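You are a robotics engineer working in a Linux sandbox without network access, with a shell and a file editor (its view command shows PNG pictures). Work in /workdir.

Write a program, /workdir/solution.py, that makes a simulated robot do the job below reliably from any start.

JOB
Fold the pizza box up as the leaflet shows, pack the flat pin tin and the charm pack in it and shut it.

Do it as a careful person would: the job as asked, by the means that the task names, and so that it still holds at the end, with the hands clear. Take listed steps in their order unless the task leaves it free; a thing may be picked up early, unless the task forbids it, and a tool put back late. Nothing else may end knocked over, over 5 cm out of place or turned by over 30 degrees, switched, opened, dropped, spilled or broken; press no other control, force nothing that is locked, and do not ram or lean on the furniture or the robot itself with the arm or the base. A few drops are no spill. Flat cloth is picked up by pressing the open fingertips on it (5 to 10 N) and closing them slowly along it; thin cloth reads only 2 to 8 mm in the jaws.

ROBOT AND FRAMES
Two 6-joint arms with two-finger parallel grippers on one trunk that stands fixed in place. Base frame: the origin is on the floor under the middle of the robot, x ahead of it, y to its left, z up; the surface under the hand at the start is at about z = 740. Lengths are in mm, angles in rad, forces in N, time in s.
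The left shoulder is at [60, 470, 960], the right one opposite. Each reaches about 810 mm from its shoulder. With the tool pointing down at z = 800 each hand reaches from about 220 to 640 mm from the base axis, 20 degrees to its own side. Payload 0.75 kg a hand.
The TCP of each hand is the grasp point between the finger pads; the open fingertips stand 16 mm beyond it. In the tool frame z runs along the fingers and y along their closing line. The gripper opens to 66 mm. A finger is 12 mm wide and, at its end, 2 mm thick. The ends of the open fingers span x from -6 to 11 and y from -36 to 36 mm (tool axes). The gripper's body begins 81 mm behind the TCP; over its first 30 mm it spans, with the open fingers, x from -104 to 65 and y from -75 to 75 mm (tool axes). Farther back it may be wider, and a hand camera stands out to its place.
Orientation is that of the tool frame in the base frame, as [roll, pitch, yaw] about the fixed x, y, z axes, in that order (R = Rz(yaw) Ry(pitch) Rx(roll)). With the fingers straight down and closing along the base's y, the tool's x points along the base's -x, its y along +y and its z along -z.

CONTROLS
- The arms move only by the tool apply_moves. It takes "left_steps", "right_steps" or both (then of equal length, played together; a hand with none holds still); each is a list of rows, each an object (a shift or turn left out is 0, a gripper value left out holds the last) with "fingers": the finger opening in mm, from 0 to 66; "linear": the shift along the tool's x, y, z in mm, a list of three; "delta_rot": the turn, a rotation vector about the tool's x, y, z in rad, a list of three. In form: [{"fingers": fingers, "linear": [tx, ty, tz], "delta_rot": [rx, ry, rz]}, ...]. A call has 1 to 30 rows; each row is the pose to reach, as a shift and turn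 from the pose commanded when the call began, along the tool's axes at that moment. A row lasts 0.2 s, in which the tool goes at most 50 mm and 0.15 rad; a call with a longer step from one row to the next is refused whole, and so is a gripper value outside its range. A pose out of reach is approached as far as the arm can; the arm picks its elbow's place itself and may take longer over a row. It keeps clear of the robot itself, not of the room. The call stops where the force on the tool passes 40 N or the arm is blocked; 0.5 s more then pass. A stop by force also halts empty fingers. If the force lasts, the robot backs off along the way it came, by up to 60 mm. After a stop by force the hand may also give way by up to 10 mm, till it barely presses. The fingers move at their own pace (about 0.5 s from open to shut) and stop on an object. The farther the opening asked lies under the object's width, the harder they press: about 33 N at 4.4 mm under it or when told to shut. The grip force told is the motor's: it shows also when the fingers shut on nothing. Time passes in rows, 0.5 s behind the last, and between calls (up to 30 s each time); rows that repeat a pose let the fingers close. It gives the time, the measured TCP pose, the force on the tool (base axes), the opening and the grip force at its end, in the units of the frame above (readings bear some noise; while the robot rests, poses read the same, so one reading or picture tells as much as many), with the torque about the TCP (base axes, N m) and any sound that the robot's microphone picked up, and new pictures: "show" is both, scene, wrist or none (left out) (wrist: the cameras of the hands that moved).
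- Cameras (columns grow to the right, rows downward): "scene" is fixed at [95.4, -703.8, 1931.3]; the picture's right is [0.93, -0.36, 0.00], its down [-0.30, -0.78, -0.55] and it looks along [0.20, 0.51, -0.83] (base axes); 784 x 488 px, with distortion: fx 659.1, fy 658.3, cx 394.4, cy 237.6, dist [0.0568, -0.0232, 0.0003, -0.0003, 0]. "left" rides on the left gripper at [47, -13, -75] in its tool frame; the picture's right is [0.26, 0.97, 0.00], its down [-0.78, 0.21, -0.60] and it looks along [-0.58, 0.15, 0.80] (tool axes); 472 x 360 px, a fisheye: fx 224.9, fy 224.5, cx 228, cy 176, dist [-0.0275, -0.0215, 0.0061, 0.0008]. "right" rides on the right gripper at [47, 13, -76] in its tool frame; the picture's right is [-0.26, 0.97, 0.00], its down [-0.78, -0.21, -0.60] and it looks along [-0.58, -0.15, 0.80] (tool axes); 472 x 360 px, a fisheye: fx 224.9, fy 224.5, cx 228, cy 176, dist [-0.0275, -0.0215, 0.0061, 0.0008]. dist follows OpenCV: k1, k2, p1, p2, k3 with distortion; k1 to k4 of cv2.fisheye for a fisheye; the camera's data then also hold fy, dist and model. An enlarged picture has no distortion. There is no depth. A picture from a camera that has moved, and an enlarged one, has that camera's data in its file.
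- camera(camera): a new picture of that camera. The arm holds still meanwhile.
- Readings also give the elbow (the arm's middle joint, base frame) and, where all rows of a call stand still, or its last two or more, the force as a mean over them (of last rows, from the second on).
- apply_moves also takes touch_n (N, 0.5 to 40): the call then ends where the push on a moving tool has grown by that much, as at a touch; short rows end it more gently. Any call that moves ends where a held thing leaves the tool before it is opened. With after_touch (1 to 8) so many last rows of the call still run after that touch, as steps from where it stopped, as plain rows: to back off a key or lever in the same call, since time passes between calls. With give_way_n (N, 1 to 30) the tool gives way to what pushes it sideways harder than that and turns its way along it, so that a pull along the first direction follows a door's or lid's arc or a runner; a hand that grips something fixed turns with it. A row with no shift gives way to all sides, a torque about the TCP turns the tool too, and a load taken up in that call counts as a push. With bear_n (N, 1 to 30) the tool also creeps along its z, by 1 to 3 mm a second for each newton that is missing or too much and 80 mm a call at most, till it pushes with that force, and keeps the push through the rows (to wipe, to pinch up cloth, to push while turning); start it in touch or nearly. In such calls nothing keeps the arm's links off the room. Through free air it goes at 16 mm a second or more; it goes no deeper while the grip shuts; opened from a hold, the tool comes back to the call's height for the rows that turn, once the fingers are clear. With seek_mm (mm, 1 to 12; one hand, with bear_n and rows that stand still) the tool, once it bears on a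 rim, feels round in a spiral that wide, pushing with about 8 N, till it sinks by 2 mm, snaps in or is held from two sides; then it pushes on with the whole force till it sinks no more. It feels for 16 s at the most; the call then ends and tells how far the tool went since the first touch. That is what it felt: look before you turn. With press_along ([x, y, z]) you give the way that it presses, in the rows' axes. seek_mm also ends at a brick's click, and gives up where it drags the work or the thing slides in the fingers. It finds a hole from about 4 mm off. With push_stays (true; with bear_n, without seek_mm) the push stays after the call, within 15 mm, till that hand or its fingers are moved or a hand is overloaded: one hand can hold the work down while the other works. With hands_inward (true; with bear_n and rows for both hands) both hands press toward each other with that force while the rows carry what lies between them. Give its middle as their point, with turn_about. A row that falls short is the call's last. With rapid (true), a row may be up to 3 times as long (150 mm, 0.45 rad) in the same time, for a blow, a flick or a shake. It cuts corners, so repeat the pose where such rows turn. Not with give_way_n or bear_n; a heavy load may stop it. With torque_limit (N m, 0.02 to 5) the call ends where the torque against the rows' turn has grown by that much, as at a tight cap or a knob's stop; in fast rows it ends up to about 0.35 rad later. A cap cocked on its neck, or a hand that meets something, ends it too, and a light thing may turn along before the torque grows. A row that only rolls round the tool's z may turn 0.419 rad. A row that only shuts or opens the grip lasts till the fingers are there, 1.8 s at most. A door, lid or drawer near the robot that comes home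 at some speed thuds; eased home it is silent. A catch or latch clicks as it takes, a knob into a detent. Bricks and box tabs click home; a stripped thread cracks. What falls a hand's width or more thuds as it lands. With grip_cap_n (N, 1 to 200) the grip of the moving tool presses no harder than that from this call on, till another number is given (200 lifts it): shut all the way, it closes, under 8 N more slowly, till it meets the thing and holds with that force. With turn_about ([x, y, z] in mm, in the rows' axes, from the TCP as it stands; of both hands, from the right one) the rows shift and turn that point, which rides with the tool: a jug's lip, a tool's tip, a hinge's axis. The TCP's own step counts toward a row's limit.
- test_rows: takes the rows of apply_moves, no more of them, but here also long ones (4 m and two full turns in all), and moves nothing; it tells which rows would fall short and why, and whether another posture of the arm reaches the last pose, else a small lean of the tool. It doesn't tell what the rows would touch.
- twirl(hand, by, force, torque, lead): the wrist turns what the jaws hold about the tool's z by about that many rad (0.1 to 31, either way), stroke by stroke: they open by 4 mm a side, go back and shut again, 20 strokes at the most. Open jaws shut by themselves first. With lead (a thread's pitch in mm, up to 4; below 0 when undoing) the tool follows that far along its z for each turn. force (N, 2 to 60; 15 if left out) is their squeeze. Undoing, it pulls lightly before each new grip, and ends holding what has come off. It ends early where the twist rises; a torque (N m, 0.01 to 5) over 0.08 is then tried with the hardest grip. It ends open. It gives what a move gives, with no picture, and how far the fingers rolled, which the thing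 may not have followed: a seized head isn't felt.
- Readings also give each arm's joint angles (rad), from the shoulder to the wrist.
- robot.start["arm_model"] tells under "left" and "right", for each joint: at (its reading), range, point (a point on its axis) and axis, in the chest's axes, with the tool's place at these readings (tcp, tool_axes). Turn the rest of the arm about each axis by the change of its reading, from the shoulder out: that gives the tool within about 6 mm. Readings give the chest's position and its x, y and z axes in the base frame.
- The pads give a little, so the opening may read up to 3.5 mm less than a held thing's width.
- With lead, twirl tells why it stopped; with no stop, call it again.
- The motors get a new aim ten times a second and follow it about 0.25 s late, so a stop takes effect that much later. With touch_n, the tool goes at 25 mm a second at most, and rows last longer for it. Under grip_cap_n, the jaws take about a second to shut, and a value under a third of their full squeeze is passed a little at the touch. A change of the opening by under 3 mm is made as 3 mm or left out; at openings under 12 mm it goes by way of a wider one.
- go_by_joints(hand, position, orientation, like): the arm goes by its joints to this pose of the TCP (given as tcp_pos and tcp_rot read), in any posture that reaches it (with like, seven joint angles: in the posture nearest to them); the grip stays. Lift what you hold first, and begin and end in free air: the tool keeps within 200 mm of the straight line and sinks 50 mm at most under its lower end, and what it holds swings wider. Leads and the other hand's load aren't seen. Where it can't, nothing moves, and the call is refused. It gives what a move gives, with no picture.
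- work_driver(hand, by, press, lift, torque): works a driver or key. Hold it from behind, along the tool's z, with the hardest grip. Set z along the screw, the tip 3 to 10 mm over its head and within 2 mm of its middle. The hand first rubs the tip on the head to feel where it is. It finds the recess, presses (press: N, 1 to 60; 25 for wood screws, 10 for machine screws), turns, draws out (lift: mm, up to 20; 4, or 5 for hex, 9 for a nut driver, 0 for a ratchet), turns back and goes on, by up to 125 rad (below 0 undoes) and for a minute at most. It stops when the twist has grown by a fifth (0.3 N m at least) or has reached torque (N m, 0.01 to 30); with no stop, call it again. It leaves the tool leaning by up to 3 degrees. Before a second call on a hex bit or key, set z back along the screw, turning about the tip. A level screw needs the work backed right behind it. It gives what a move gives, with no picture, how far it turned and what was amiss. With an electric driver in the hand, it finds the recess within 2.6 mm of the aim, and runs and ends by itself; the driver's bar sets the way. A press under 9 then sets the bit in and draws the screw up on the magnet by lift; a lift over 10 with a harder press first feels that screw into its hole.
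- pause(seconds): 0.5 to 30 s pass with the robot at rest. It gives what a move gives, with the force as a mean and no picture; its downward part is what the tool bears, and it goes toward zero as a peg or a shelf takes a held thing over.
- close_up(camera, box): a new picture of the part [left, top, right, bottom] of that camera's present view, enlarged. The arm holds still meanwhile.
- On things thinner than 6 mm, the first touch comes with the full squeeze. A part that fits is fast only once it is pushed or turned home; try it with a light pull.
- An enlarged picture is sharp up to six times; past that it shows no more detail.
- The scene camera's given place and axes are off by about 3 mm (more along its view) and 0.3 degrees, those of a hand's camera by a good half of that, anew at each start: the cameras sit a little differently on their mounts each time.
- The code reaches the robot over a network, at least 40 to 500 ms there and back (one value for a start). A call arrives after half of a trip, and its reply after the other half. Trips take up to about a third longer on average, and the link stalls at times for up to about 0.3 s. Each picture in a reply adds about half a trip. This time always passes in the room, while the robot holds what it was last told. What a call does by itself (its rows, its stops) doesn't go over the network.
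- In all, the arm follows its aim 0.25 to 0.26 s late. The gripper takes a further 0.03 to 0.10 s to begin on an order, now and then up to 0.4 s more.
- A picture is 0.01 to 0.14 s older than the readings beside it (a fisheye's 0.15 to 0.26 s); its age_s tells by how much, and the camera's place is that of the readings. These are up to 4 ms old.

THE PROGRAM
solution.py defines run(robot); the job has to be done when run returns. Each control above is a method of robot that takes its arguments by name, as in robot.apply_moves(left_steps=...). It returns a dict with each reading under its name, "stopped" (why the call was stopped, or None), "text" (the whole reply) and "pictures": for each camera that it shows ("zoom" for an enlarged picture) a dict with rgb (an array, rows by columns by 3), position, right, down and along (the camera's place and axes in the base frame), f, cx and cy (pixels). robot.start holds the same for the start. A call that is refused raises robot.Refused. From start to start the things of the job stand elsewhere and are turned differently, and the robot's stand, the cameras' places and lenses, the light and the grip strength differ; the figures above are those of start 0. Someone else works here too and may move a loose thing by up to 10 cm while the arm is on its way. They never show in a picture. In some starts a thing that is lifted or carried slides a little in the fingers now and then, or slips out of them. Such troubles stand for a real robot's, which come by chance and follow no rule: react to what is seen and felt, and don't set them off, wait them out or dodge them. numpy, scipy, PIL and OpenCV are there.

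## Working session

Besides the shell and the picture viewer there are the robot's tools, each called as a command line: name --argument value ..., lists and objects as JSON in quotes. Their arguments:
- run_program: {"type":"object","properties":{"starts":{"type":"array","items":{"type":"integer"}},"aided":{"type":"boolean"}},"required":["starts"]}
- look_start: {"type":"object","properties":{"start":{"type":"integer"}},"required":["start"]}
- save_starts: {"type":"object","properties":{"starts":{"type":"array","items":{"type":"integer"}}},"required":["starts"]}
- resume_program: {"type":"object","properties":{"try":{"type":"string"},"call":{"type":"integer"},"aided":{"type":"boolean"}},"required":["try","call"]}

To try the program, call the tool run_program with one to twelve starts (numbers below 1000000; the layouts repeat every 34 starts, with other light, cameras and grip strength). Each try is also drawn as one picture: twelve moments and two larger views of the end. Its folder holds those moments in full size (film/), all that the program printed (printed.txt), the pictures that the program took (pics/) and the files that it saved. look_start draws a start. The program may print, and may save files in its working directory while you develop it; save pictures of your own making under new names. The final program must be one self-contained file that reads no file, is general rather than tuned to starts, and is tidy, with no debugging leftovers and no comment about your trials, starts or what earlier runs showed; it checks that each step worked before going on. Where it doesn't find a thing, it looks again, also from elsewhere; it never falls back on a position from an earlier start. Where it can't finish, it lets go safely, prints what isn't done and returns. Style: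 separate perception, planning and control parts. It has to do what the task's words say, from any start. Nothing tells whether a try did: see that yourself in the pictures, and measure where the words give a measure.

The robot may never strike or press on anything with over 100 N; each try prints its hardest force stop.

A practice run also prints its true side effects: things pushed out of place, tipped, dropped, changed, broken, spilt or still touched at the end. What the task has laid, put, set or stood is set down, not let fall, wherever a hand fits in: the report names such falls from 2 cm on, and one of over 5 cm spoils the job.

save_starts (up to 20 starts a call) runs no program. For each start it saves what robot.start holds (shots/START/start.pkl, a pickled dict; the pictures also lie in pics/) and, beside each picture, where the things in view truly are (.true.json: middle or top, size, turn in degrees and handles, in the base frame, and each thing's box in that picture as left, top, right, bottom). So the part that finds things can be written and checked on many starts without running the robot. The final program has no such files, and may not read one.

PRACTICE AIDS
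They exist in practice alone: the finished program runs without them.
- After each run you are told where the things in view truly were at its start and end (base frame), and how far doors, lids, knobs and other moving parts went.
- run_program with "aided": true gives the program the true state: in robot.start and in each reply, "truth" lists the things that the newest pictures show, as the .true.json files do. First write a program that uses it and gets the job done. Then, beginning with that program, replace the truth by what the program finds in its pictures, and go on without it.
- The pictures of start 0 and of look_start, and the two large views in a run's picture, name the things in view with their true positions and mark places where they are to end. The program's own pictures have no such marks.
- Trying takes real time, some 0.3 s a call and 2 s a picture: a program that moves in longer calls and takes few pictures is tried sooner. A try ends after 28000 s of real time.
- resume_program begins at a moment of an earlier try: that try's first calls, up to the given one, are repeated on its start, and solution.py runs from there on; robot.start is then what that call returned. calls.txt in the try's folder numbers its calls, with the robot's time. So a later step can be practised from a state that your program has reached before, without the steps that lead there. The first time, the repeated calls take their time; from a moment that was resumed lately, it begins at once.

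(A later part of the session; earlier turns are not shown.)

run_program --starts '[2017,1039,3008,3011,3014,3017,3020,3023,3026,3029,3032,3037]'

```text
start 2017: the program ran to its end; ended at 739 s after 273 calls; force stops 0; side effects: none; picture: runs/148_start2017/film.png
truly, at the start (base frame, mm): pizza box middle [390.0, -90.0, 741.0], turned 180.0 degrees; flat pin tin middle [467.0, 228.0, 756.0], turned 9.0 degrees; pizza box inside top [390.0, -92.0, 743.0], turned 180.0 degrees; charm pack middle [446.0, 319.0, 756.0], turned 18.0 degrees; pizza box back wall middle [390.0, -212.0, 741.0], turned to -0.0 degrees (shut 90.0, open 0.0); pizza box left side middle [506.0, -90.0, 741.0], turned to 0.0 degrees (shut 90.0, open 0.0); pizza box inner wall middle [390.0, 86.0, 741.0], turned to 0.0 degrees (shut 90.0, open 0.0); notions board middle [457.0, 274.0, 744.0], turned 13.0 degrees; pizza box left back ear middle [506.0, -211.0, 741.0], turned to 0.0 degrees (shut 90.0, open 0.0); pizza box right side middle [274.0, -90.0, 741.0], turned to 0.0 degrees (shut 90.0, open 0.0); pizza box wall top middle [390.0, 59.0, 741.0], turned to -0.0 degrees (shut 90.0, open 0.0); pizza box right back ear middle [274.0, -211.0, 741.0], turned to 0.0 degrees (shut 90.0, open 0.0); pizza box front wall middle [390.0, 31.0, 741.0], turned to -0.0 degrees (shut 90.0, open 0.0); pizza box lid middle [390.0, -328.0, 741.0], turned to 0.0 degrees (shut 90.0, open 0.0); pizza box left front ear middle [506.0, 32.0, 741.0], turned to -0.0 degrees (shut 90.0, open 0.0); pizza box right front ear middle [274.0, 32.0, 741.0], turned to -0.0 degrees (shut 90.0, open 0.0)
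truly, at the end (base frame, mm): notions board middle [457.0, 273.0, 744.0], turned 13.0 degrees; pizza box wall top middle [416.0, 51.0, 790.0], turned to 94.0 degrees (shut 90.0, open 0.0); pizza box front wall middle [416.0, 54.0, 766.0], turned to 89.4 degrees (shut 90.0, open 0.0); pizza box inner wall middle [415.0, 47.0, 766.0], turned to 85.1 degrees (shut 90.0, open 0.0); pizza box lid flap middle [415.0, 43.0, 766.0], turned to 86.0 degrees (shut 90.0, open 0.0); pizza box lid middle [411.0, -50.0, 789.0], turned to 93.7 degrees (shut 90.0, open 0.0); pizza box right side middle [320.0, -38.0, 766.0], turned to 89.7 degrees (shut 90.0, open 0.0); pizza box right lid wing middle [325.0, -43.0, 769.0], turned to 93.4 degrees (shut 90.0, open 0.0); pizza box back wall middle [407.0, -140.0, 766.0], turned to 87.5 degrees (shut 90.0, open 0.0); pizza box left side middle [503.0, -47.0, 766.0], turned to 89.9 degrees (shut 90.0, open 0.0); pizza box right back ear middle [343.0, -133.0, 766.0], turned to 89.4 degrees (shut 90.0, open 0.0); pizza box leaflet middle [741.0, -73.0, 873.0], turned -102.0 degrees
truly, parts that move: pizza box back wall turns from 90 (shut) to 0 (open) degrees: -0 at the start, -0 to 90.5 on the way, 87.5 at the end; pizza box left side turns from 90 (shut) to 0 (open) degrees: 0 at the start, 0 to 151.2 on the way, 89.9 at the end; pizza box inner wall turns from 90 (shut) to 0 (open) degrees: 0 at the start, 0 to 108.3 on the way, 85.1 at the end; pizza box left back ear turns from 90 (shut) to 0 (open) degrees: 0 at the start, -37.3 to 164.9 on the way, 89.4 at the end; pizza box right side turns from 90 (shut) to 0 (open) degrees: 0 at the start, -0.3 to 152.4 on the way, 89.7 at the end; pizza box wall top turns from 90 (shut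) to 0 (open) degrees: -0 at the start, -0.1 to 97.1 on the way, 94 at the end; pizza box right back ear turns from 90 (shut) to 0 (open) degrees: 0 at the start, -40.2 to 160.7 on the way, 89.4 at the end; pizza box front wall turns from 90 (shut) to 0 (open) degrees: -0 at the start, -0 to 90.5 on the way, 89.4 at the end
The box is folded, packed and shut.

start 1039: the program ran to its end; ended at 748 s after 295 calls; force stops 0; side effects: none; picture: runs/148_start1039/film.png
truly, at the start (base frame, mm): pizza box middle [440.0, -140.0, 741.0], turned 180.0 degrees; flat pin tin middle [403.0, 229.0, 756.0], turned -120.0 degrees; pizza box inside top [440.0, -142.0, 743.0], turned 180.0 degrees; charm pack middle [487.0, 188.0, 756.0], turned -111.0 degrees; pizza box right side middle [324.0, -140.0, 741.0], turned to 0.0 degrees (shut 90.0, open 0.0); pizza box right front ear middle [324.0, -18.0, 741.0], turned to -0.0 degrees (shut 90.0, open 0.0); notions board middle [445.0, 209.0, 744.0], turned -116.0 degrees; pizza box inner wall middle [440.0, 36.0, 741.0], turned to 0.0 degrees (shut 90.0, open 0.0); pizza box wall top middle [440.0, 9.0, 741.0], turned to -0.0 degrees (shut 90.0, open 0.0); pizza box right back ear middle [324.0, -261.0, 741.0], turned to 0.0 degrees (shut 90.0, open 0.0); pizza box front wall middle [440.0, -19.0, 741.0], turned to -0.0 degrees (shut 90.0, open 0.0); pizza box back wall middle [440.0, -262.0, 741.0], turned to -0.0 degrees (shut 90.0, open 0.0); pizza box left side middle [556.0, -140.0, 741.0], turned to 0.0 degrees (shut 90.0, open 0.0); pizza box left front ear middle [556.0, -18.0, 741.0], turned to -0.0 degrees (shut 90.0, open 0.0); pizza box right lid wing middle [334.0, -381.0, 741.0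], turned to 0.0 degrees (shut 90.0, open 0.0); pizza box left back ear middle [556.0, -261.0, 741.0], turned to 0.0 degrees (shut 90.0, open 0.0)
truly, at the end (base frame, mm): notions board middle [446.0, 208.0, 744.0], turned -116.0 degrees; pizza box wall top middle [405.0, 44.0, 790.0], turned to 90.8 degrees (shut 90.0, open 0.0); pizza box front wall middle [405.0, 48.0, 766.0], turned to 89.4 degrees (shut 90.0, open 0.0); pizza box inner wall middle [405.0, 41.0, 766.0], turned to 88.4 degrees (shut 90.0, open 0.0); pizza box lid flap middle [405.0, 36.0, 769.0], turned to 86.7 degrees (shut 90.0, open 0.0); pizza box lid middle [409.0, -56.0, 790.0], turned to 92.9 degrees (shut 90.0, open 0.0); pizza box right side middle [317.0, -53.0, 766.0], turned to 89.3 degrees (shut 90.0, open 0.0); pizza box left side middle [500.0, -46.0, 766.0], turned to 90.5 degrees (shut 90.0, open 0.0); pizza box back wall middle [412.0, -147.0, 766.0], turned to 87.5 degrees (shut 90.0, open 0.0)
truly, parts that move: pizza box right side turns from 90 (shut) to 0 (open) degrees: 0 at the start, 0 to 152.4 on the way, 89.3 at the end; pizza box right front ear turns from 90 (shut) to 0 (open) degrees: -0 at the start, -40.9 to 163.1 on the way, 89.6 at the end; pizza box inner wall turns from 90 (shut) to 0 (open) degrees: 0 at the start, 0 to 110.2 on the way, 88.4 at the end; pizza box wall top turns from 90 (shut) to 0 (open) degrees: -0 at the start, -0 to 97.2 on the way, 90.8 at the end; pizza box right back ear turns from 90 (shut) to 0 (open) degrees: 0 at the start, -41.3 to 162.6 on the way, 89.4 at the end; pizza box front wall turns from 90 (shut) to 0 (open) degrees: -0 at the start, -0 to 90.5 on the way, 89.4 at the end; pizza box back wall turns from 90 (shut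) to 0 (open) degrees: -0 at the start, -0 to 90.5 on the way, 87.5 at the end; pizza box left side turns from 90 (shut) to 0 (open) degrees: 0 at the start, 0 to 152.8 on the way, 90.5 at the end
The box is folded, packed and shut.

start 3008: the program ran to its end; ended at 748 s after 309 calls; force stops 0; side effects: none; picture: runs/148_start3008/film.png
truly, at the start (base frame, mm): pizza box middle [440.0, -90.0, 741.0], turned -180.0 degrees; flat pin tin middle [412.0, 294.0, 756.0], turned 153.0 degrees; pizza box inside top [440.0, -92.0, 743.0], turned -180.0 degrees; charm pack middle [375.0, 208.0, 756.0], turned 162.0 degrees; pizza box right side middle [324.0, -90.0, 741.0], turned to 0.0 degrees (shut 90.0, open 0.0); pizza box right back ear middle [324.0, -211.0, 741.0], turned to 0.0 degrees (shut 90.0, open 0.0); pizza box right front ear middle [324.0, 32.0, 741.0], turned to -0.0 degrees (shut 90.0, open 0.0); pizza box back wall middle [440.0, -212.0, 741.0], turned to -0.0 degrees (shut 90.0, open 0.0); pizza box front wall middle [440.0, 31.0, 741.0], turned to -0.0 degrees (shut 90.0, open 0.0); notions board middle [394.0, 251.0, 744.0], turned 157.0 degrees; pizza box wall top middle [440.0, 59.0, 741.0], turned to -0.0 degrees (shut 90.0, open 0.0); pizza box inner wall middle [440.0, 86.0, 741.0], turned to 0.0 degrees (shut 90.0, open 0.0); pizza box left side middle [556.0, -90.0, 741.0], turned to 0.0 degrees (shut 90.0, open 0.0); pizza box right lid wing middle [334.0, -331.0, 741.0], turned to 0.0 degrees (shut 90.0, open 0.0); pizza box left back ear middle [556.0, -211.0, 741.0], turned to 0.0 degrees (shut 90.0, open 0.0); pizza box lid middle [440.0, -328.0, 741.0], turned to 0.0 degrees (shut 90.0, open 0.0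)
truly, at the end (base frame, mm): notions board middle [400.0, 246.0, 744.0], turned 157.0 degrees; pizza box wall top middle [404.0, 51.0, 790.0], turned to 93.0 degrees (shut 90.0, open 0.0); pizza box front wall middle [404.0, 54.0, 766.0], turned to 89.4 degrees (shut 90.0, open 0.0); pizza box inner wall middle [404.0, 47.0, 766.0], turned to 86.1 degrees (shut 90.0, open 0.0); pizza box lid flap middle [404.0, 42.0, 764.0], turned to 85.2 degrees (shut 90.0, open 0.0); pizza box lid middle [408.0, -50.0, 787.0], turned to 94.5 degrees (shut 90.0, open 0.0); pizza box right side middle [317.0, -47.0, 766.0], turned to 89.6 degrees (shut 90.0, open 0.0); pizza box right lid wing middle [323.0, -51.0, 768.0], turned to 93.7 degrees (shut 90.0, open 0.0); pizza box back wall middle [412.0, -140.0, 766.0], turned to 87.6 degrees (shut 90.0, open 0.0); pizza box left side middle [500.0, -39.0, 766.0], turned to 89.9 degrees (shut 90.0, open 0.0); pizza box leaflet middle [745.0, -244.0, 873.0], turned -77.0 degrees
truly, parts that move: pizza box right side turns from 90 (shut) to 0 (open) degrees: 0 at the start, -0.6 to 151.8 on the way, 89.6 at the end; pizza box right back ear turns from 90 (shut) to 0 (open) degrees: 0 at the start, -38.6 to 164.9 on the way, 89.4 at the end; pizza box right front ear turns from 90 (shut) to 0 (open) degrees: -0 at the start, -38.2 to 158.6 on the way, 89.6 at the end; pizza box back wall turns from 90 (shut) to 0 (open) degrees: -0 at the start, -0 to 90.5 on the way, 87.6 at the end; pizza box front wall turns from 90 (shut) to 0 (open) degrees: -0 at the start, -0 to 90.5 on the way, 89.4 at the end; pizza box wall top turns from 90 (shut) to 0 (open) degrees: -0 at the start, -0.1 to 97.8 on the way, 93 at the end; pizza box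 inner wall turns from 90 (shut) to 0 (open) degrees: 0 at the start, 0 to 109.8 on the way, 86.1 at the end; pizza box left side turns from 90 (shut) to 0 (open) degrees: 0 at the start, 0 to 152.8 on the way, 89.9 at the end
The box is folded, packed and shut.

start 3011: the program ran to its end; ended at 704 s after 274 calls; force stops 0; side effects: none; picture: runs/148_start3011/film.png
truly, at the start (base frame, mm): pizza box middle [440.0, -140.0, 741.0], turned 180.0 degrees; flat pin tin middle [403.0, 229.0, 756.0], turned -120.0 degrees; pizza box inside top [440.0, -142.0, 743.0], turned 180.0 degrees; charm pack middle [487.0, 188.0, 756.0], turned -111.0 degrees; notions board middle [445.0, 209.0, 744.0], turned -116.0 degrees; pizza box right side middle [324.0, -140.0, 741.0], turned to 0.0 degrees (shut 90.0, open 0.0); pizza box back wall middle [440.0, -262.0, 741.0], turned to -0.0 degrees (shut 90.0, open 0.0); pizza box right back ear middle [324.0, -261.0, 741.0], turned to 0.0 degrees (shut 90.0, open 0.0); pizza box front wall middle [440.0, -19.0, 741.0], turned to -0.0 degrees (shut 90.0, open 0.0); pizza box right front ear middle [324.0, -18.0, 741.0], turned to -0.0 degrees (shut 90.0, open 0.0); pizza box left side middle [556.0, -140.0, 741.0], turned to 0.0 degrees (shut 90.0, open 0.0); pizza box wall top middle [440.0, 9.0, 741.0], turned to -0.0 degrees (shut 90.0, open 0.0); pizza box inner wall middle [440.0, 36.0, 741.0], turned to 0.0 degrees (shut 90.0, open 0.0); pizza box left back ear middle [556.0, -261.0, 741.0], turned to 0.0 degrees (shut 90.0, open 0.0); pizza box left front ear middle [556.0, -18.0, 741.0], turned to -0.0 degrees (shut 90.0, open 0.0); pizza box lid middle [440.0, -378.0, 741.0], turned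 to 0.0 degrees (shut 90.0, open 0.0)
truly, at the end (base frame, mm): notions board middle [447.0, 208.0, 744.0], turned -116.0 degrees; pizza box wall top middle [404.0, 50.0, 790.0], turned to 94.0 degrees (shut 90.0, open 0.0); pizza box front wall middle [405.0, 54.0, 766.0], turned to 89.4 degrees (shut 90.0, open 0.0); pizza box inner wall middle [404.0, 46.0, 766.0], turned to 85.1 degrees (shut 90.0, open 0.0); pizza box lid flap middle [404.0, 42.0, 767.0], turned to 86.1 degrees (shut 90.0, open 0.0); pizza box lid middle [403.0, -50.0, 789.0], turned to 93.6 degrees (shut 90.0, open 0.0); pizza box right side middle [312.0, -42.0, 766.0], turned to 89.8 degrees (shut 90.0, open 0.0); pizza box right lid wing middle [318.0, -46.0, 770.0], turned to 94.5 degrees (shut 90.0, open 0.0); pizza box left side middle [495.0, -44.0, 766.0], turned to 91.1 degrees (shut 90.0, open 0.0); pizza box back wall middle [402.0, -141.0, 766.0], turned to 87.5 degrees (shut 90.0, open 0.0)
truly, parts that move: pizza box right side turns from 90 (shut) to 0 (open) degrees: 0 at the start, 0 to 150.8 on the way, 89.8 at the end; pizza box back wall turns from 90 (shut) to 0 (open) degrees: -0 at the start, -0.5 to 90.5 on the way, 87.5 at the end; pizza box right back ear turns from 90 (shut) to 0 (open) degrees: 0 at the start, -34.6 to 160.7 on the way, 89.4 at the end; pizza box front wall turns from 90 (shut) to 0 (open) degrees: -0 at the start, -0 to 90.5 on the way, 89.4 at the end; pizza box right front ear turns from 90 (shut) to 0 (open) degrees: -0 at the start, -34.3 to 160.3 on the way, 89.6 at the end; pizza box left side turns from 90 (shut) to 0 (open) degrees: 0 at the start, 0 to 154.9 on the way, 91.1 at the end; pizza box wall top turns from 90 (shut) to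 0 (open) degrees: -0 at the start, -0 to 97.6 on the way, 94 at the end; pizza box inner wall turns from 90 (shut) to 0 (open) degrees: 0 at the start, 0 to 110.5 on the way, 85.1 at the end
The box is folded, packed and shut.

start 3014: the program ran to its end; ended at 679 s after 271 calls; force stops 0; side effects: none; picture: runs/148_start3014/film.png
truly, at the start (base frame, mm): pizza box middle [440.0, -40.0, 741.0], turned 180.0 degrees; flat pin tin middle [493.0, 300.0, 756.0], turned -125.0 degrees; pizza box inside top [440.0, -42.0, 743.0], turned 180.0 degrees; charm pack middle [574.0, 252.0, 756.0], turned -116.0 degrees; pizza box right side middle [324.0, -40.0, 741.0], turned to 0.0 degrees (shut 90.0, open 0.0); pizza box right back ear middle [324.0, -161.0, 741.0], turned to 0.0 degrees (shut 90.0, open 0.0); pizza box back wall middle [440.0, -162.0, 741.0], turned to -0.0 degrees (shut 90.0, open 0.0); pizza box right front ear middle [324.0, 82.0, 741.0], turned to -0.0 degrees (shut 90.0, open 0.0); pizza box front wall middle [440.0, 81.0, 741.0], turned to -0.0 degrees (shut 90.0, open 0.0); pizza box wall top middle [440.0, 109.0, 741.0], turned to -0.0 degrees (shut 90.0, open 0.0); pizza box right lid wing middle [334.0, -281.0, 741.0], turned to 0.0 degrees (shut 90.0, open 0.0); pizza box left side middle [556.0, -40.0, 741.0], turned to 0.0 degrees (shut 90.0, open 0.0); pizza box lid middle [440.0, -278.0, 741.0], turned to 0.0 degrees (shut 90.0, open 0.0); pizza box left back ear middle [556.0, -161.0, 741.0], turned to 0.0 degrees (shut 90.0, open 0.0); pizza box inner wall middle [440.0, 136.0, 741.0], turned to 0.0 degrees (shut 90.0, open 0.0); pizza box left front ear middle [556.0, 82.0, 741.0], turned to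 -0.0 degrees (shut 90.0, open 0.0)
truly, at the end (base frame, mm): pizza box wall top middle [401.0, 53.0, 790.0], turned to 94.0 degrees (shut 90.0, open 0.0); pizza box front wall middle [401.0, 56.0, 766.0], turned to 89.4 degrees (shut 90.0, open 0.0); pizza box inner wall middle [401.0, 49.0, 766.0], turned to 85.1 degrees (shut 90.0, open 0.0); pizza box lid flap middle [401.0, 44.0, 769.0], turned to 86.7 degrees (shut 90.0, open 0.0); notions board middle [534.0, 276.0, 744.0], turned -121.0 degrees; pizza box lid middle [401.0, -48.0, 790.0], turned to 93.0 degrees (shut 90.0, open 0.0); pizza box right side middle [309.0, -41.0, 766.0], turned to 89.8 degrees (shut 90.0, open 0.0); pizza box right lid wing middle [315.0, -45.0, 770.0], turned to 92.0 degrees (shut 90.0, open 0.0); pizza box left side middle [492.0, -41.0, 766.0], turned to 90.2 degrees (shut 90.0, open 0.0); pizza box back wall middle [401.0, -139.0, 766.0], turned to 87.5 degrees (shut 90.0, open 0.0)
truly, parts that move: pizza box right side turns from 90 (shut) to 0 (open) degrees: 0 at the start, 0 to 150.1 on the way, 89.8 at the end; pizza box right back ear turns from 90 (shut) to 0 (open) degrees: 0 at the start, -31.9 to 162.7 on the way, 89.4 at the end; pizza box back wall turns from 90 (shut) to 0 (open) degrees: -0 at the start, -0 to 90.5 on the way, 87.5 at the end; pizza box right front ear turns from 90 (shut) to 0 (open) degrees: -0 at the start, -31.6 to 160.7 on the way, 89.6 at the end; pizza box front wall turns from 90 (shut) to 0 (open) degrees: -0 at the start, -0 to 90.5 on the way, 89.4 at the end; pizza box wall top turns from 90 (shut) to 0 (open) degrees: -0 at the start, -0 to 97.7 on the way, 94 at the end; pizza box right lid wing turns from 90 (shut) to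 0 (open) degrees: 0 at the start, 0 to 170.3 on the way, 92 at the end; pizza box left side turns from 90 (shut) to 0 (open) degrees: 0 at the start, 0 to 150 on the way, 90.2 at the end
The box is folded, packed and shut.

start 3017: the program ran to its end; ended at 761 s after 308 calls; force stops 0; side effects: none; picture: runs/148_start3017/film.png
truly, at the start (base frame, mm): pizza box middle [440.0, -140.0, 741.0], turned -180.0 degrees; flat pin tin middle [333.0, 183.0, 756.0], turned -88.0 degrees; pizza box inside top [440.0, -142.0, 743.0], turned -180.0 degrees; charm pack middle [426.0, 192.0, 756.0], turned -79.0 degrees; pizza box right side middle [324.0, -140.0, 741.0], turned to 0.0 degrees (shut 90.0, open 0.0); pizza box right front ear middle [324.0, -18.0, 741.0], turned to -0.0 degrees (shut 90.0, open 0.0); pizza box right back ear middle [324.0, -261.0, 741.0], turned to 0.0 degrees (shut 90.0, open 0.0); pizza box front wall middle [440.0, -19.0, 741.0], turned to -0.0 degrees (shut 90.0, open 0.0); pizza box wall top middle [440.0, 9.0, 741.0], turned to -0.0 degrees (shut 90.0, open 0.0); pizza box back wall middle [440.0, -262.0, 741.0], turned to -0.0 degrees (shut 90.0, open 0.0); pizza box inner wall middle [440.0, 36.0, 741.0], turned to 0.0 degrees (shut 90.0, open 0.0); notions board middle [380.0, 188.0, 744.0], turned -84.0 degrees; pizza box left side middle [556.0, -140.0, 741.0], turned to 0.0 degrees (shut 90.0, open 0.0); pizza box left front ear middle [556.0, -18.0, 741.0], turned to -0.0 degrees (shut 90.0, open 0.0); pizza box right lid wing middle [334.0, -381.0, 741.0], turned to 0.0 degrees (shut 90.0, open 0.0); pizza box left back ear middle [556.0, -261.0, 741.0], turned to 0.0 degrees (shut 90.0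, open 0.0)
truly, at the end (base frame, mm): pizza box middle [407.0, -45.0, 741.0], turned 179.0 degrees; notions board middle [380.0, 187.0, 744.0], turned -84.0 degrees; pizza box wall top middle [409.0, 48.0, 790.0], turned to 93.7 degrees (shut 90.0, open 0.0); pizza box front wall middle [409.0, 52.0, 766.0], turned to 89.4 degrees (shut 90.0, open 0.0); pizza box inner wall middle [409.0, 45.0, 766.0], turned to 85.5 degrees (shut 90.0, open 0.0); pizza box lid flap middle [409.0, 40.0, 766.0], turned to 86.0 degrees (shut 90.0, open 0.0); pizza box lid middle [407.0, -52.0, 788.0], turned to 93.7 degrees (shut 90.0, open 0.0); pizza box right side middle [316.0, -44.0, 766.0], turned to 89.6 degrees (shut 90.0, open 0.0); pizza box right lid wing middle [321.0, -48.0, 769.0], turned to 91.2 degrees (shut 90.0, open 0.0); pizza box back wall middle [406.0, -143.0, 766.0], turned to 87.5 degrees (shut 90.0, open 0.0); pizza box left side middle [499.0, -46.0, 766.0], turned to 89.7 degrees (shut 90.0, open 0.0)
truly, parts that move: pizza box right side turns from 90 (shut) to 0 (open) degrees: 0 at the start, -0.1 to 151.4 on the way, 89.6 at the end; pizza box right front ear turns from 90 (shut) to 0 (open) degrees: -0 at the start, -35.9 to 157.6 on the way, 89.6 at the end; pizza box right back ear turns from 90 (shut) to 0 (open) degrees: 0 at the start, -36.3 to 163.7 on the way, 89.4 at the end; pizza box front wall turns from 90 (shut) to 0 (open) degrees: -0 at the start, -0 to 90.3 on the way, 89.4 at the end; pizza box wall top turns from 90 (shut) to 0 (open) degrees: -0 at the start, -0 to 97 on the way, 93.7 at the end; pizza box back wall turns from 90 (shut) to 0 (open) degrees: -0 at the start, -0.1 to 90.5 on the way, 87.5 at the end; pizza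 box inner wall turns from 90 (shut) to 0 (open) degrees: 0 at the start, 0 to 110.3 on the way, 85.5 at the end; pizza box left side turns from 90 (shut) to 0 (open) degrees: 0 at the start, 0 to 149.6 on the way, 89.7 at the end
The box is folded, packed and shut.

start 3020: the program ran to its end; ended at 790 s after 318 calls; force stops 0; side effects: none; picture: runs/148_start3020/film.png
truly, at the start (base frame, mm): pizza box middle [490.0, -40.0, 741.0], turned 180.0 degrees; flat pin tin middle [548.0, 324.0, 756.0], turned 93.0 degrees; pizza box inside top [490.0, -42.0, 743.0], turned 180.0 degrees; charm pack middle [455.0, 312.0, 756.0], turned 102.0 degrees; pizza box right side middle [374.0, -40.0, 741.0], turned to 0.0 degrees (shut 90.0, open 0.0); notions board middle [501.0, 318.0, 744.0], turned 97.0 degrees; pizza box right back ear middle [374.0, -161.0, 741.0], turned to 0.0 degrees (shut 90.0, open 0.0); pizza box right front ear middle [374.0, 82.0, 741.0], turned to -0.0 degrees (shut 90.0, open 0.0); pizza box inner wall middle [490.0, 136.0, 741.0], turned to 0.0 degrees (shut 90.0, open 0.0); pizza box back wall middle [490.0, -162.0, 741.0], turned to -0.0 degrees (shut 90.0, open 0.0); pizza box wall top middle [490.0, 109.0, 741.0], turned to -0.0 degrees (shut 90.0, open 0.0); pizza box right lid wing middle [384.0, -281.0, 741.0], turned to 0.0 degrees (shut 90.0, open 0.0); pizza box front wall middle [490.0, 81.0, 741.0], turned to -0.0 degrees (shut 90.0, open 0.0); pizza box lid middle [490.0, -278.0, 741.0], turned to 0.0 degrees (shut 90.0, open 0.0); pizza box left side middle [606.0, -40.0, 741.0], turned to 0.0 degrees (shut 90.0, open 0.0); pizza box left back ear middle [606.0, -161.0, 741.0], turned to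 0.0 degrees (shut 90.0, open 0.0)
truly, at the end (base frame, mm): pizza box wall top middle [417.0, 49.0, 790.0], turned to 94.0 degrees (shut 90.0, open 0.0); notions board middle [502.0, 318.0, 744.0], turned 97.0 degrees; pizza box front wall middle [417.0, 53.0, 766.0], turned to 89.4 degrees (shut 90.0, open 0.0); pizza box inner wall middle [417.0, 46.0, 766.0], turned to 85.2 degrees (shut 90.0, open 0.0); pizza box lid flap middle [417.0, 41.0, 766.0], turned to 85.9 degrees (shut 90.0, open 0.0); pizza box lid middle [413.0, -51.0, 788.0], turned to 93.9 degrees (shut 90.0, open 0.0); pizza box right side middle [322.0, -41.0, 766.0], turned to 89.8 degrees (shut 90.0, open 0.0); pizza box left side middle [505.0, -47.0, 766.0], turned to 90.4 degrees (shut 90.0, open 0.0); pizza box back wall middle [410.0, -142.0, 766.0], turned to 87.5 degrees (shut 90.0, open 0.0)
truly, parts that move: pizza box right side turns from 90 (shut) to 0 (open) degrees: 0 at the start, -0.1 to 152.2 on the way, 89.8 at the end; pizza box right back ear turns from 90 (shut) to 0 (open) degrees: 0 at the start, -39.3 to 166.1 on the way, 89.4 at the end; pizza box right front ear turns from 90 (shut) to 0 (open) degrees: -0 at the start, -39 to 160.4 on the way, 89.6 at the end; pizza box inner wall turns from 90 (shut) to 0 (open) degrees: 0 at the start, 0 to 109.7 on the way, 85.2 at the end; pizza box back wall turns from 90 (shut) to 0 (open) degrees: -0 at the start, -0 to 90.5 on the way, 87.5 at the end; pizza box wall top turns from 90 (shut) to 0 (open) degrees: -0 at the start, -0 to 97.3 on the way, 94 at the end; pizza box right lid wing turns from 90 (shut) to 0 (open) degrees: 0 at the start, 0 to 171.6 on the way, 93 at the end; pizza box front wall turns from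 90 (shut) to 0 (open) degrees: -0 at the start, -0.1 to 90.5 on the way, 89.4 at the end
The box is folded, packed and shut.

start 3023: the program ran to its end; ended at 753 s after 320 calls; force stops 0; side effects: none; picture: runs/148_start3023/film.png
truly, at the start (base frame, mm): pizza box middle [440.0, -40.0, 741.0], turned 180.0 degrees; flat pin tin middle [352.0, 299.0, 756.0], turned -63.0 degrees; pizza box inside top [440.0, -42.0, 743.0], turned 180.0 degrees; charm pack middle [432.0, 348.0, 756.0], turned -54.0 degrees; pizza box right side middle [324.0, -40.0, 741.0], turned to 0.0 degrees (shut 90.0, open 0.0); pizza box right back ear middle [324.0, -161.0, 741.0], turned to 0.0 degrees (shut 90.0, open 0.0); pizza box back wall middle [440.0, -162.0, 741.0], turned to -0.0 degrees (shut 90.0, open 0.0); pizza box right front ear middle [324.0, 82.0, 741.0], turned to -0.0 degrees (shut 90.0, open 0.0); pizza box front wall middle [440.0, 81.0, 741.0], turned to -0.0 degrees (shut 90.0, open 0.0); pizza box right lid wing middle [334.0, -281.0, 741.0], turned to 0.0 degrees (shut 90.0, open 0.0); pizza box wall top middle [440.0, 109.0, 741.0], turned to -0.0 degrees (shut 90.0, open 0.0); pizza box left side middle [556.0, -40.0, 741.0], turned to 0.0 degrees (shut 90.0, open 0.0); pizza box lid middle [440.0, -278.0, 741.0], turned to 0.0 degrees (shut 90.0, open 0.0); notions board middle [392.0, 324.0, 744.0], turned -59.0 degrees; pizza box left back ear middle [556.0, -161.0, 741.0], turned to 0.0 degrees (shut 90.0, open 0.0); pizza box inner wall middle [440.0, 136.0, 741.0], turned to 0.0 degrees (shut 90.0, open 0.0)
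truly, at the end (base frame, mm): pizza box middle [410.0, -31.0, 741.0], turned -180.0 degrees; notions board middle [395.0, 321.0, 744.0], turned -59.0 degrees; pizza box wall top middle [409.0, 63.0, 790.0], turned to 94.1 degrees (shut 90.0, open 0.0); pizza box front wall middle [409.0, 66.0, 766.0], turned to 89.4 degrees (shut 90.0, open 0.0); pizza box inner wall middle [409.0, 59.0, 766.0], turned to 85.0 degrees (shut 90.0, open 0.0); pizza box lid flap middle [409.0, 54.0, 767.0], turned to 86.1 degrees (shut 90.0, open 0.0); pizza box lid middle [410.0, -38.0, 789.0], turned to 93.6 degrees (shut 90.0, open 0.0); pizza box right side middle [318.0, -32.0, 766.0], turned to 89.7 degrees (shut 90.0, open 0.0); pizza box right lid wing middle [324.0, -36.0, 769.0], turned to 93.7 degrees (shut 90.0, open 0.0); pizza box left side middle [501.0, -30.0, 766.0], turned to 90.3 degrees (shut 90.0, open 0.0); pizza box back wall middle [410.0, -129.0, 766.0], turned to 87.5 degrees (shut 90.0, open 0.0)
truly, parts that move: pizza box right side turns from 90 (shut) to 0 (open) degrees: 0 at the start, -0.2 to 150 on the way, 89.7 at the end; pizza box right back ear turns from 90 (shut) to 0 (open) degrees: 0 at the start, -31.5 to 163 on the way, 89.4 at the end; pizza box back wall turns from 90 (shut) to 0 (open) degrees: -0 at the start, -0.2 to 90.5 on the way, 87.5 at the end; pizza box right front ear turns from 90 (shut) to 0 (open) degrees: -0 at the start, -31.2 to 159.3 on the way, 89.6 at the end; pizza box front wall turns from 90 (shut) to 0 (open) degrees: -0 at the start, -0 to 90.3 on the way, 89.4 at the end; pizza box right lid wing turns from 90 (shut) to 0 (open) degrees: 0 at the start, 0 to 172 on the way, 93.7 at the end; pizza box wall top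 turns from 90 (shut) to 0 (open) degrees: -0 at the start, -0.1 to 97.6 on the way, 94.1 at the end; pizza box left side turns from 90 (shut) to 0 (open) degrees: 0 at the start, 0 to 154 on the way, 90.3 at the end
Trying again to fold the side walls up: the box is not where it was
The box is folded, packed and shut.

start 3026: the program ran to its end; ended at 837 s after 321 calls; force stops 0; side effects: none; picture: runs/148_start3026/film.png
truly, at the start (base frame, mm): pizza box middle [440.0, -40.0, 741.0], turned -180.0 degrees; flat pin tin middle [358.0, 365.0, 756.0], turned 158.0 degrees; pizza box inside top [440.0, -42.0, 743.0], turned -180.0 degrees; charm pack middle [328.0, 276.0, 756.0], turned 167.0 degrees; notions board middle [343.0, 320.0, 744.0], turned 162.0 degrees; pizza box right side middle [324.0, -40.0, 741.0], turned to 0.0 degrees (shut 90.0, open 0.0); pizza box inner wall middle [440.0, 136.0, 741.0], turned to 0.0 degrees (shut 90.0, open 0.0); pizza box right back ear middle [324.0, -161.0, 741.0], turned to 0.0 degrees (shut 90.0, open 0.0); pizza box right front ear middle [324.0, 82.0, 741.0], turned to -0.0 degrees (shut 90.0, open 0.0); pizza box wall top middle [440.0, 109.0, 741.0], turned to -0.0 degrees (shut 90.0, open 0.0); pizza box front wall middle [440.0, 81.0, 741.0], turned to -0.0 degrees (shut 90.0, open 0.0); pizza box back wall middle [440.0, -162.0, 741.0], turned to -0.0 degrees (shut 90.0, open 0.0); pizza box right lid wing middle [334.0, -281.0, 741.0], turned to 0.0 degrees (shut 90.0, open 0.0); pizza box left front ear middle [556.0, 82.0, 741.0], turned to -0.0 degrees (shut 90.0, open 0.0); pizza box left side middle [556.0, -40.0, 741.0], turned to 0.0 degrees (shut 90.0, open 0.0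); pizza box lid middle [440.0, -278.0, 741.0], turned to 0.0 degrees (shut 90.0, open 0.0)
truly, at the end (base frame, mm): pizza box middle [412.0, -38.0, 741.0], turned 180.0 degrees; notions board middle [343.0, 320.0, 744.0], turned 162.0 degrees; pizza box wall top middle [412.0, 55.0, 790.0], turned to 92.4 degrees (shut 90.0, open 0.0); pizza box front wall middle [412.0, 59.0, 766.0], turned to 89.4 degrees (shut 90.0, open 0.0); pizza box inner wall middle [412.0, 51.0, 766.0], turned to 86.7 degrees (shut 90.0, open 0.0); pizza box lid flap middle [412.0, 47.0, 766.0], turned to 85.9 degrees (shut 90.0, open 0.0); pizza box lid middle [411.0, -45.0, 788.0], turned to 93.9 degrees (shut 90.0, open 0.0); pizza box right side middle [320.0, -38.0, 766.0], turned to 89.6 degrees (shut 90.0, open 0.0); pizza box right lid wing middle [326.0, -42.0, 769.0], turned to 94.2 degrees (shut 90.0, open 0.0); pizza box back wall middle [411.0, -136.0, 766.0], turned to 87.5 degrees (shut 90.0, open 0.0); pizza box left side middle [503.0, -39.0, 766.0], turned to 91.0 degrees (shut 90.0, open 0.0); pizza box leaflet middle [784.0, 17.0, 873.0], turned -89.0 degrees
truly, parts that move: pizza box right side turns from 90 (shut) to 0 (open) degrees: 0 at the start, -0.4 to 152.1 on the way, 89.6 at the end; pizza box inner wall turns from 90 (shut) to 0 (open) degrees: 0 at the start, 0 to 110.1 on the way, 86.7 at the end; pizza box right back ear turns from 90 (shut) to 0 (open) degrees: 0 at the start, -40.1 to 163.1 on the way, 90 at the end; pizza box right front ear turns from 90 (shut) to 0 (open) degrees: -0 at the start, -39.7 to 160.1 on the way, 89.6 at the end; pizza box wall top turns from 90 (shut) to 0 (open) degrees: -0 at the start, -0 to 97.6 on the way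, 92.4 at the end; pizza box front wall turns from 90 (shut) to 0 (open) degrees: -0 at the start, -0 to 90.5 on the way, 89.4 at the end; pizza box back wall turns from 90 (shut) to 0 (open) degrees: -0 at the start, -2.7 to 90.5 on the way, 87.5 at the end; pizza box right lid wing turns from 90 (shut) to 0 (open) degrees: 0 at the start, 0 to 172 on the way, 94.2 at the end
Trying again to turn the ears in: the finger did not get round with the ear
Trying again to pack the charm pack: a finger came down on the charm pack
The box is folded, packed and shut.

start 3029: the program ran to its end; ended at 729 s after 307 calls; force stops 0; side effects: none; picture: runs/148_start3029/film.png
truly, at the start (base frame, mm): pizza box middle [390.0, -140.0, 741.0], turned -180.0 degrees; flat pin tin middle [345.0, 209.0, 756.0], turned -109.0 degrees; pizza box inside top [390.0, -142.0, 743.0], turned -180.0 degrees; charm pack middle [436.0, 185.0, 756.0], turned -100.0 degrees; pizza box right side middle [274.0, -140.0, 741.0], turned to 0.0 degrees (shut 90.0, open 0.0); pizza box right front ear middle [274.0, -18.0, 741.0], turned to -0.0 degrees (shut 90.0, open 0.0); pizza box front wall middle [390.0, -19.0, 741.0], turned to -0.0 degrees (shut 90.0, open 0.0); pizza box right back ear middle [274.0, -261.0, 741.0], turned to 0.0 degrees (shut 90.0, open 0.0); pizza box wall top middle [390.0, 9.0, 741.0], turned to -0.0 degrees (shut 90.0, open 0.0); notions board middle [390.0, 197.0, 744.0], turned -105.0 degrees; pizza box inner wall middle [390.0, 36.0, 741.0], turned to 0.0 degrees (shut 90.0, open 0.0); pizza box back wall middle [390.0, -262.0, 741.0], turned to -0.0 degrees (shut 90.0, open 0.0); pizza box left side middle [506.0, -140.0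, 741.0], turned to 0.0 degrees (shut 90.0, open 0.0); pizza box left front ear middle [506.0, -18.0, 741.0], turned to -0.0 degrees (shut 90.0, open 0.0); pizza box right lid wing middle [284.0, -381.0, 741.0], turned to 0.0 degrees (shut 90.0, open 0.0); pizza box left back ear middle [506.0, -261.0, 741.0], turned to 0.0 degrees (shut 90.0, open 0.0)
truly, at the end (base frame, mm): notions board middle [391.0, 197.0, 744.0], turned -105.0 degrees; pizza box wall top middle [408.0, 50.0, 791.0], turned to 86.3 degrees (shut 90.0, open 0.0); pizza box front wall middle [408.0, 54.0, 766.0], turned to 89.4 degrees (shut 90.0, open 0.0); pizza box inner wall middle [408.0, 46.0, 767.0], turned to 92.9 degrees (shut 90.0, open 0.0); pizza box lid flap middle [407.0, 42.0, 766.0], turned to 85.9 degrees (shut 90.0, open 0.0); pizza box lid middle [405.0, -50.0, 788.0], turned to 93.8 degrees (shut 90.0, open 0.0); pizza box right side middle [314.0, -41.0, 766.0], turned to 89.5 degrees (shut 90.0, open 0.0); pizza box right lid wing middle [319.0, -46.0, 769.0], turned to 92.6 degrees (shut 90.0, open 0.0); pizza box back wall middle [403.0, -141.0, 766.0], turned to 87.5 degrees (shut 90.0, open 0.0); pizza box left side middle [497.0, -45.0, 766.0], turned to 90.1 degrees (shut 90.0, open 0.0); pizza box leaflet middle [699.0, -161.0, 873.0], turned -84.0 degrees
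truly, parts that move: pizza box right side turns from 90 (shut) to 0 (open) degrees: 0 at the start, -0.1 to 152.6 on the way, 89.5 at the end; pizza box right front ear turns from 90 (shut) to 0 (open) degrees: -0 at the start, -40.8 to 161.9 on the way, 89.6 at the end; pizza box front wall turns from 90 (shut) to 0 (open) degrees: -0 at the start, -0 to 90.5 on the way, 89.4 at the end; pizza box right back ear turns from 90 (shut) to 0 (open) degrees: 0 at the start, -41.2 to 160 on the way, 89.5 at the end; pizza box wall top turns from 90 (shut) to 0 (open) degrees: -0 at the start, -0 to 97.1 on the way, 86.3 at the end; pizza box inner wall turns from 90 (shut) to 0 (open) degrees: 0 at the start, 0 to 108.7 on the way, 92.9 at the end; pizza box back wall turns from 90 (shut) to 0 (open) degrees: -0 at the start, -0.3 to 90.5 on the way, 87.5 at the end; pizza box left side turns from 90 (shut) to 0 (open) degrees: 0 at the start, 0 to 152.9 on the way, 90.1 at the end
Trying again to turn the ears in: the box is not where it was
The box is folded, packed and shut.

start 3032: the program ran to its end; ended at 735 s after 274 calls; force stops 0; side effects: none; picture: runs/148_start3032/film.png
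truly, at the start (base frame, mm): pizza box middle [390.0, -90.0, 741.0], turned 180.0 degrees; flat pin tin middle [320.0, 224.0, 756.0], turned -109.0 degrees; pizza box inside top [390.0, -92.0, 743.0], turned 180.0 degrees; charm pack middle [411.0, 200.0, 756.0], turned -100.0 degrees; notions board middle [365.0, 212.0, 744.0], turned -105.0 degrees; pizza box right side middle [274.0, -90.0, 741.0], turned to 0.0 degrees (shut 90.0, open 0.0); pizza box front wall middle [390.0, 31.0, 741.0], turned to -0.0 degrees (shut 90.0, open 0.0); pizza box right front ear middle [274.0, 32.0, 741.0], turned to -0.0 degrees (shut 90.0, open 0.0); pizza box back wall middle [390.0, -212.0, 741.0], turned to -0.0 degrees (shut 90.0, open 0.0); pizza box right back ear middle [274.0, -211.0, 741.0], turned to 0.0 degrees (shut 90.0, open 0.0); pizza box wall top middle [390.0, 59.0, 741.0], turned to -0.0 degrees (shut 90.0, open 0.0); pizza box left side middle [506.0, -90.0, 741.0], turned to 0.0 degrees (shut 90.0, open 0.0); pizza box inner wall middle [390.0, 86.0, 741.0], turned to 0.0 degrees (shut 90.0, open 0.0); pizza box left front ear middle [506.0, 32.0, 741.0], turned to -0.0 degrees (shut 90.0, open 0.0); pizza box left back ear middle [506.0, -211.0, 741.0], turned to 0.0 degrees (shut 90.0, open 0.0); pizza box lid middle [390.0, -328.0, 741.0], turned to 0.0 degrees (shut 90.0, open 0.0)
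truly, at the end (base frame, mm): notions board middle [365.0, 212.0, 744.0], turned -105.0 degrees; pizza box wall top middle [404.0, 53.0, 790.0], turned to 93.7 degrees (shut 90.0, open 0.0); pizza box front wall middle [404.0, 56.0, 766.0], turned to 89.4 degrees (shut 90.0, open 0.0); pizza box inner wall middle [404.0, 49.0, 766.0], turned to 85.5 degrees (shut 90.0, open 0.0); pizza box lid flap middle [404.0, 44.0, 765.0], turned to 85.7 degrees (shut 90.0, open 0.0); pizza box lid middle [405.0, -48.0, 788.0], turned to 94.0 degrees (shut 90.0, open 0.0); pizza box right side middle [314.0, -42.0, 766.0], turned to 89.7 degrees (shut 90.0, open 0.0); pizza box right lid wing middle [319.0, -46.0, 769.0], turned to 92.2 degrees (shut 90.0, open 0.0); pizza box back wall middle [407.0, -138.0, 766.0], turned to 87.5 degrees (shut 90.0, open 0.0); pizza box left side middle [497.0, -39.0, 766.0], turned to 90.0 degrees (shut 90.0, open 0.0); pizza box leaflet middle [703.0, -148.0, 873.0], turned -93.0 degrees
truly, parts that move: pizza box right side turns from 90 (shut) to 0 (open) degrees: 0 at the start, 0 to 154.2 on the way, 89.7 at the end; pizza box front wall turns from 90 (shut) to 0 (open) degrees: -0 at the start, -0 to 90.5 on the way, 89.4 at the end; pizza box right front ear turns from 90 (shut) to 0 (open) degrees: -0 at the start, -47.1 to 164.1 on the way, 89.6 at the end; pizza box back wall turns from 90 (shut) to 0 (open) degrees: -0 at the start, -0 to 90.5 on the way, 87.5 at the end; pizza box right back ear turns from 90 (shut) to 0 (open) degrees: 0 at the start, -47.4 to 160.5 on the way, 89.4 at the end; pizza box wall top turns from 90 (shut) to 0 (open) degrees: -0 at the start, -0 to 97 on the way, 93.7 at the end; pizza box left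 side turns from 90 (shut) to 0 (open) degrees: 0 at the start, 0 to 152.6 on the way, 90 at the end; pizza box inner wall turns from 90 (shut) to 0 (open) degrees: 0 at the start, 0 to 109.1 on the way, 85.5 at the end
The box is folded, packed and shut.

start 3037: the program ran to its end; ended at 731 s after 273 calls; force stops 0; side effects: none; picture: runs/148_start3037/film.png
truly, at the start (base frame, mm): pizza box middle [390.0, -90.0, 741.0], turned -180.0 degrees; flat pin tin middle [467.0, 228.0, 756.0], turned 9.0 degrees; pizza box inside top [390.0, -92.0, 743.0], turned -180.0 degrees; charm pack middle [446.0, 319.0, 756.0], turned 18.0 degrees; notions board middle [457.0, 274.0, 744.0], turned 13.0 degrees; pizza box right side middle [274.0, -90.0, 741.0], turned to 0.0 degrees (shut 90.0, open 0.0); pizza box back wall middle [390.0, -212.0, 741.0], turned to -0.0 degrees (shut 90.0, open 0.0); pizza box right back ear middle [274.0, -211.0, 741.0], turned to 0.0 degrees (shut 90.0, open 0.0); pizza box inner wall middle [390.0, 86.0, 741.0], turned to 0.0 degrees (shut 90.0, open 0.0); pizza box front wall middle [390.0, 31.0, 741.0], turned to -0.0 degrees (shut 90.0, open 0.0); pizza box right front ear middle [274.0, 32.0, 741.0], turned to -0.0 degrees (shut 90.0, open 0.0); pizza box left side middle [506.0, -90.0, 741.0], turned to 0.0 degrees (shut 90.0, open 0.0); pizza box wall top middle [390.0, 59.0, 741.0], turned to -0.0 degrees (shut 90.0, open 0.0); pizza box left back ear middle [506.0, -211.0, 741.0], turned to 0.0 degrees (shut 90.0, open 0.0); pizza box lid middle [390.0, -328.0, 741.0], turned to 0.0 degrees (shut 90.0, open 0.0); pizza box right lid wing middle [284.0, -331.0, 741.0], turned to 0.0 degrees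 (shut 90.0, open 0.0)
truly, at the end (base frame, mm): notions board middle [458.0, 273.0, 744.0], turned 13.0 degrees; pizza box wall top middle [407.0, 51.0, 790.0], turned to 93.8 degrees (shut 90.0, open 0.0); pizza box front wall middle [407.0, 54.0, 766.0], turned to 89.4 degrees (shut 90.0, open 0.0); pizza box inner wall middle [407.0, 47.0, 766.0], turned to 85.3 degrees (shut 90.0, open 0.0); pizza box lid flap middle [407.0, 43.0, 768.0], turned to 86.5 degrees (shut 90.0, open 0.0); pizza box lid middle [406.0, -50.0, 789.0], turned to 93.2 degrees (shut 90.0, open 0.0); pizza box right side middle [314.0, -41.0, 766.0], turned to 89.7 degrees (shut 90.0, open 0.0); pizza box right lid wing middle [320.0, -46.0, 770.0], turned to 93.8 degrees (shut 90.0, open 0.0); pizza box back wall middle [405.0, -140.0, 766.0], turned to 87.5 degrees (shut 90.0, open 0.0); pizza box left side middle [497.0, -44.0, 766.0], turned to 91.3 degrees (shut 90.0, open 0.0)
truly, parts that move: pizza box right side turns from 90 (shut) to 0 (open) degrees: 0 at the start, 0 to 151 on the way, 89.7 at the end; pizza box back wall turns from 90 (shut) to 0 (open) degrees: -0 at the start, -0 to 90.5 on the way, 87.5 at the end; pizza box right back ear turns from 90 (shut) to 0 (open) degrees: 0 at the start, -35.1 to 162.7 on the way, 89.4 at the end; pizza box inner wall turns from 90 (shut) to 0 (open) degrees: 0 at the start, 0 to 110 on the way, 85.3 at the end; pizza box front wall turns from 90 (shut) to 0 (open) degrees: -0 at the start, -0 to 90.5 on the way, 89.4 at the end; pizza box right front ear turns from 90 (shut) to 0 (open) degrees: -0 at the start, -34.7 to 162.5 on the way, 89.6 at the end; pizza box left side turns from 90 (shut) to 0 (open) degrees: 0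 at the start, 0 to 154.8 on the way, 91.3 at the end; pizza box wall top turns from 90 (shut) to 0 (open) degrees: -0 at the start, -0 to 97.4 on the way, 93.8 at the end
The box is folded, packed and shut.
```

```bash
cd /workdir && md5sum solution.py runs/148_start3037/solution.py && python3 - <<'E'
import cv2,glob,numpy as np
cells=[]
for d in sorted(glob.glob('runs/148_start*')):
    fs=sorted(glob.glob(d+'/pics/*_left.png'))
    n=[int(f[-12:-9]) for f in fs]
    i=max(k for k in range(1,len(fs)) if n[k]-n[k-1]==1 and n[k]<n[-1]-20)
    for f in (fs[i],fs[-1]):
        im=cv2.imread(f)[0:200,110:360].copy()
        cv2.putText(im,d[-4:],(4,14),0,.5,(0,0,0),3);cv2.putText(im,d[-4:],(4,14),0,.5,(0,255,0),1)
        cells.append(im)
cv2.imwrite('m0.png',np.vstack([np.hstack(cells[i:i+6]) for i in range(0,24,6)]))
E
```

```text
4cb0fd4f0789d9e1209e9acff344a092  solution.py
4cb0fd4f0789d9e1209e9acff344a092  runs/148_start3037/solution.py
```

View /workdir/m0.png

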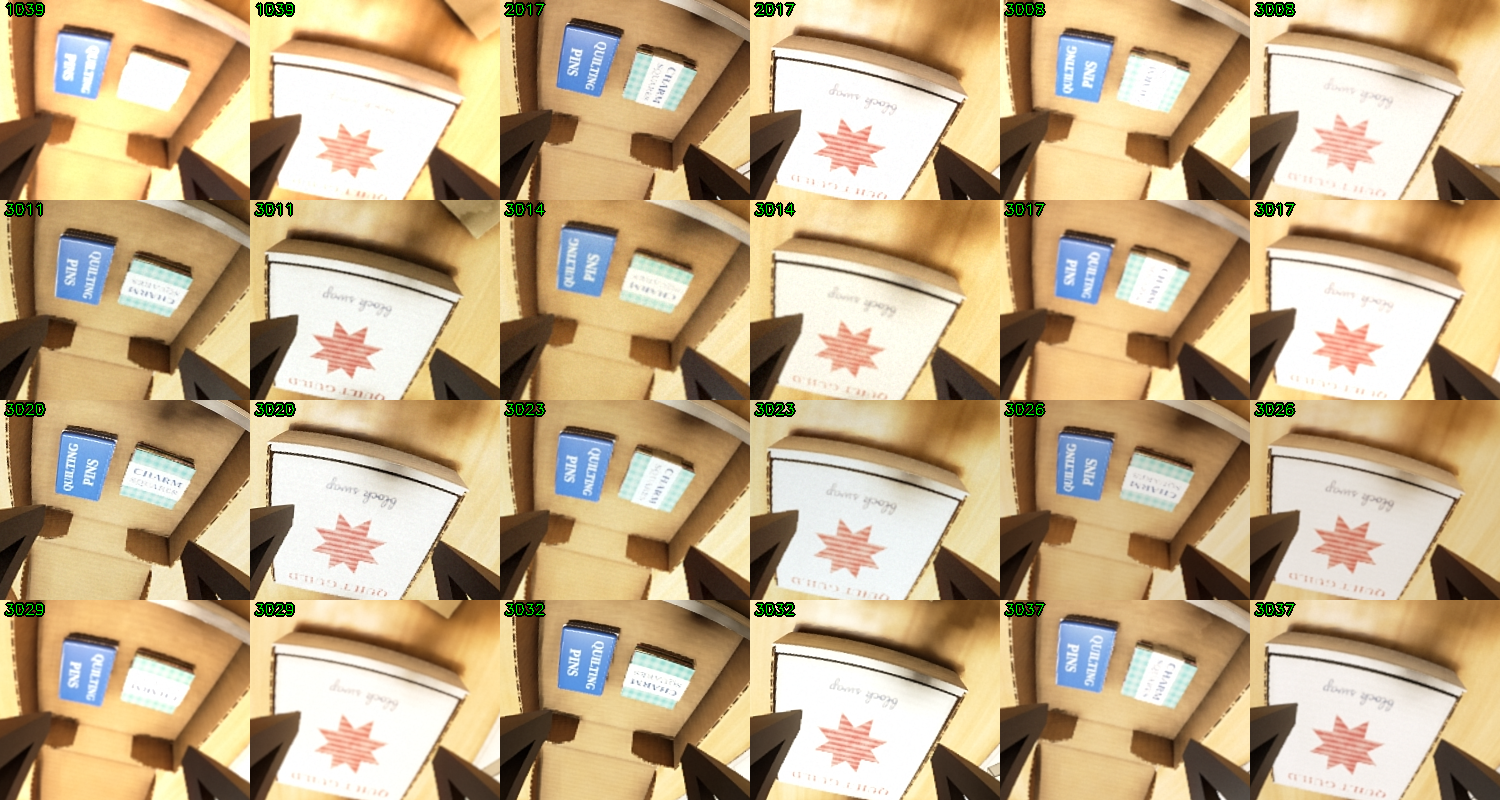

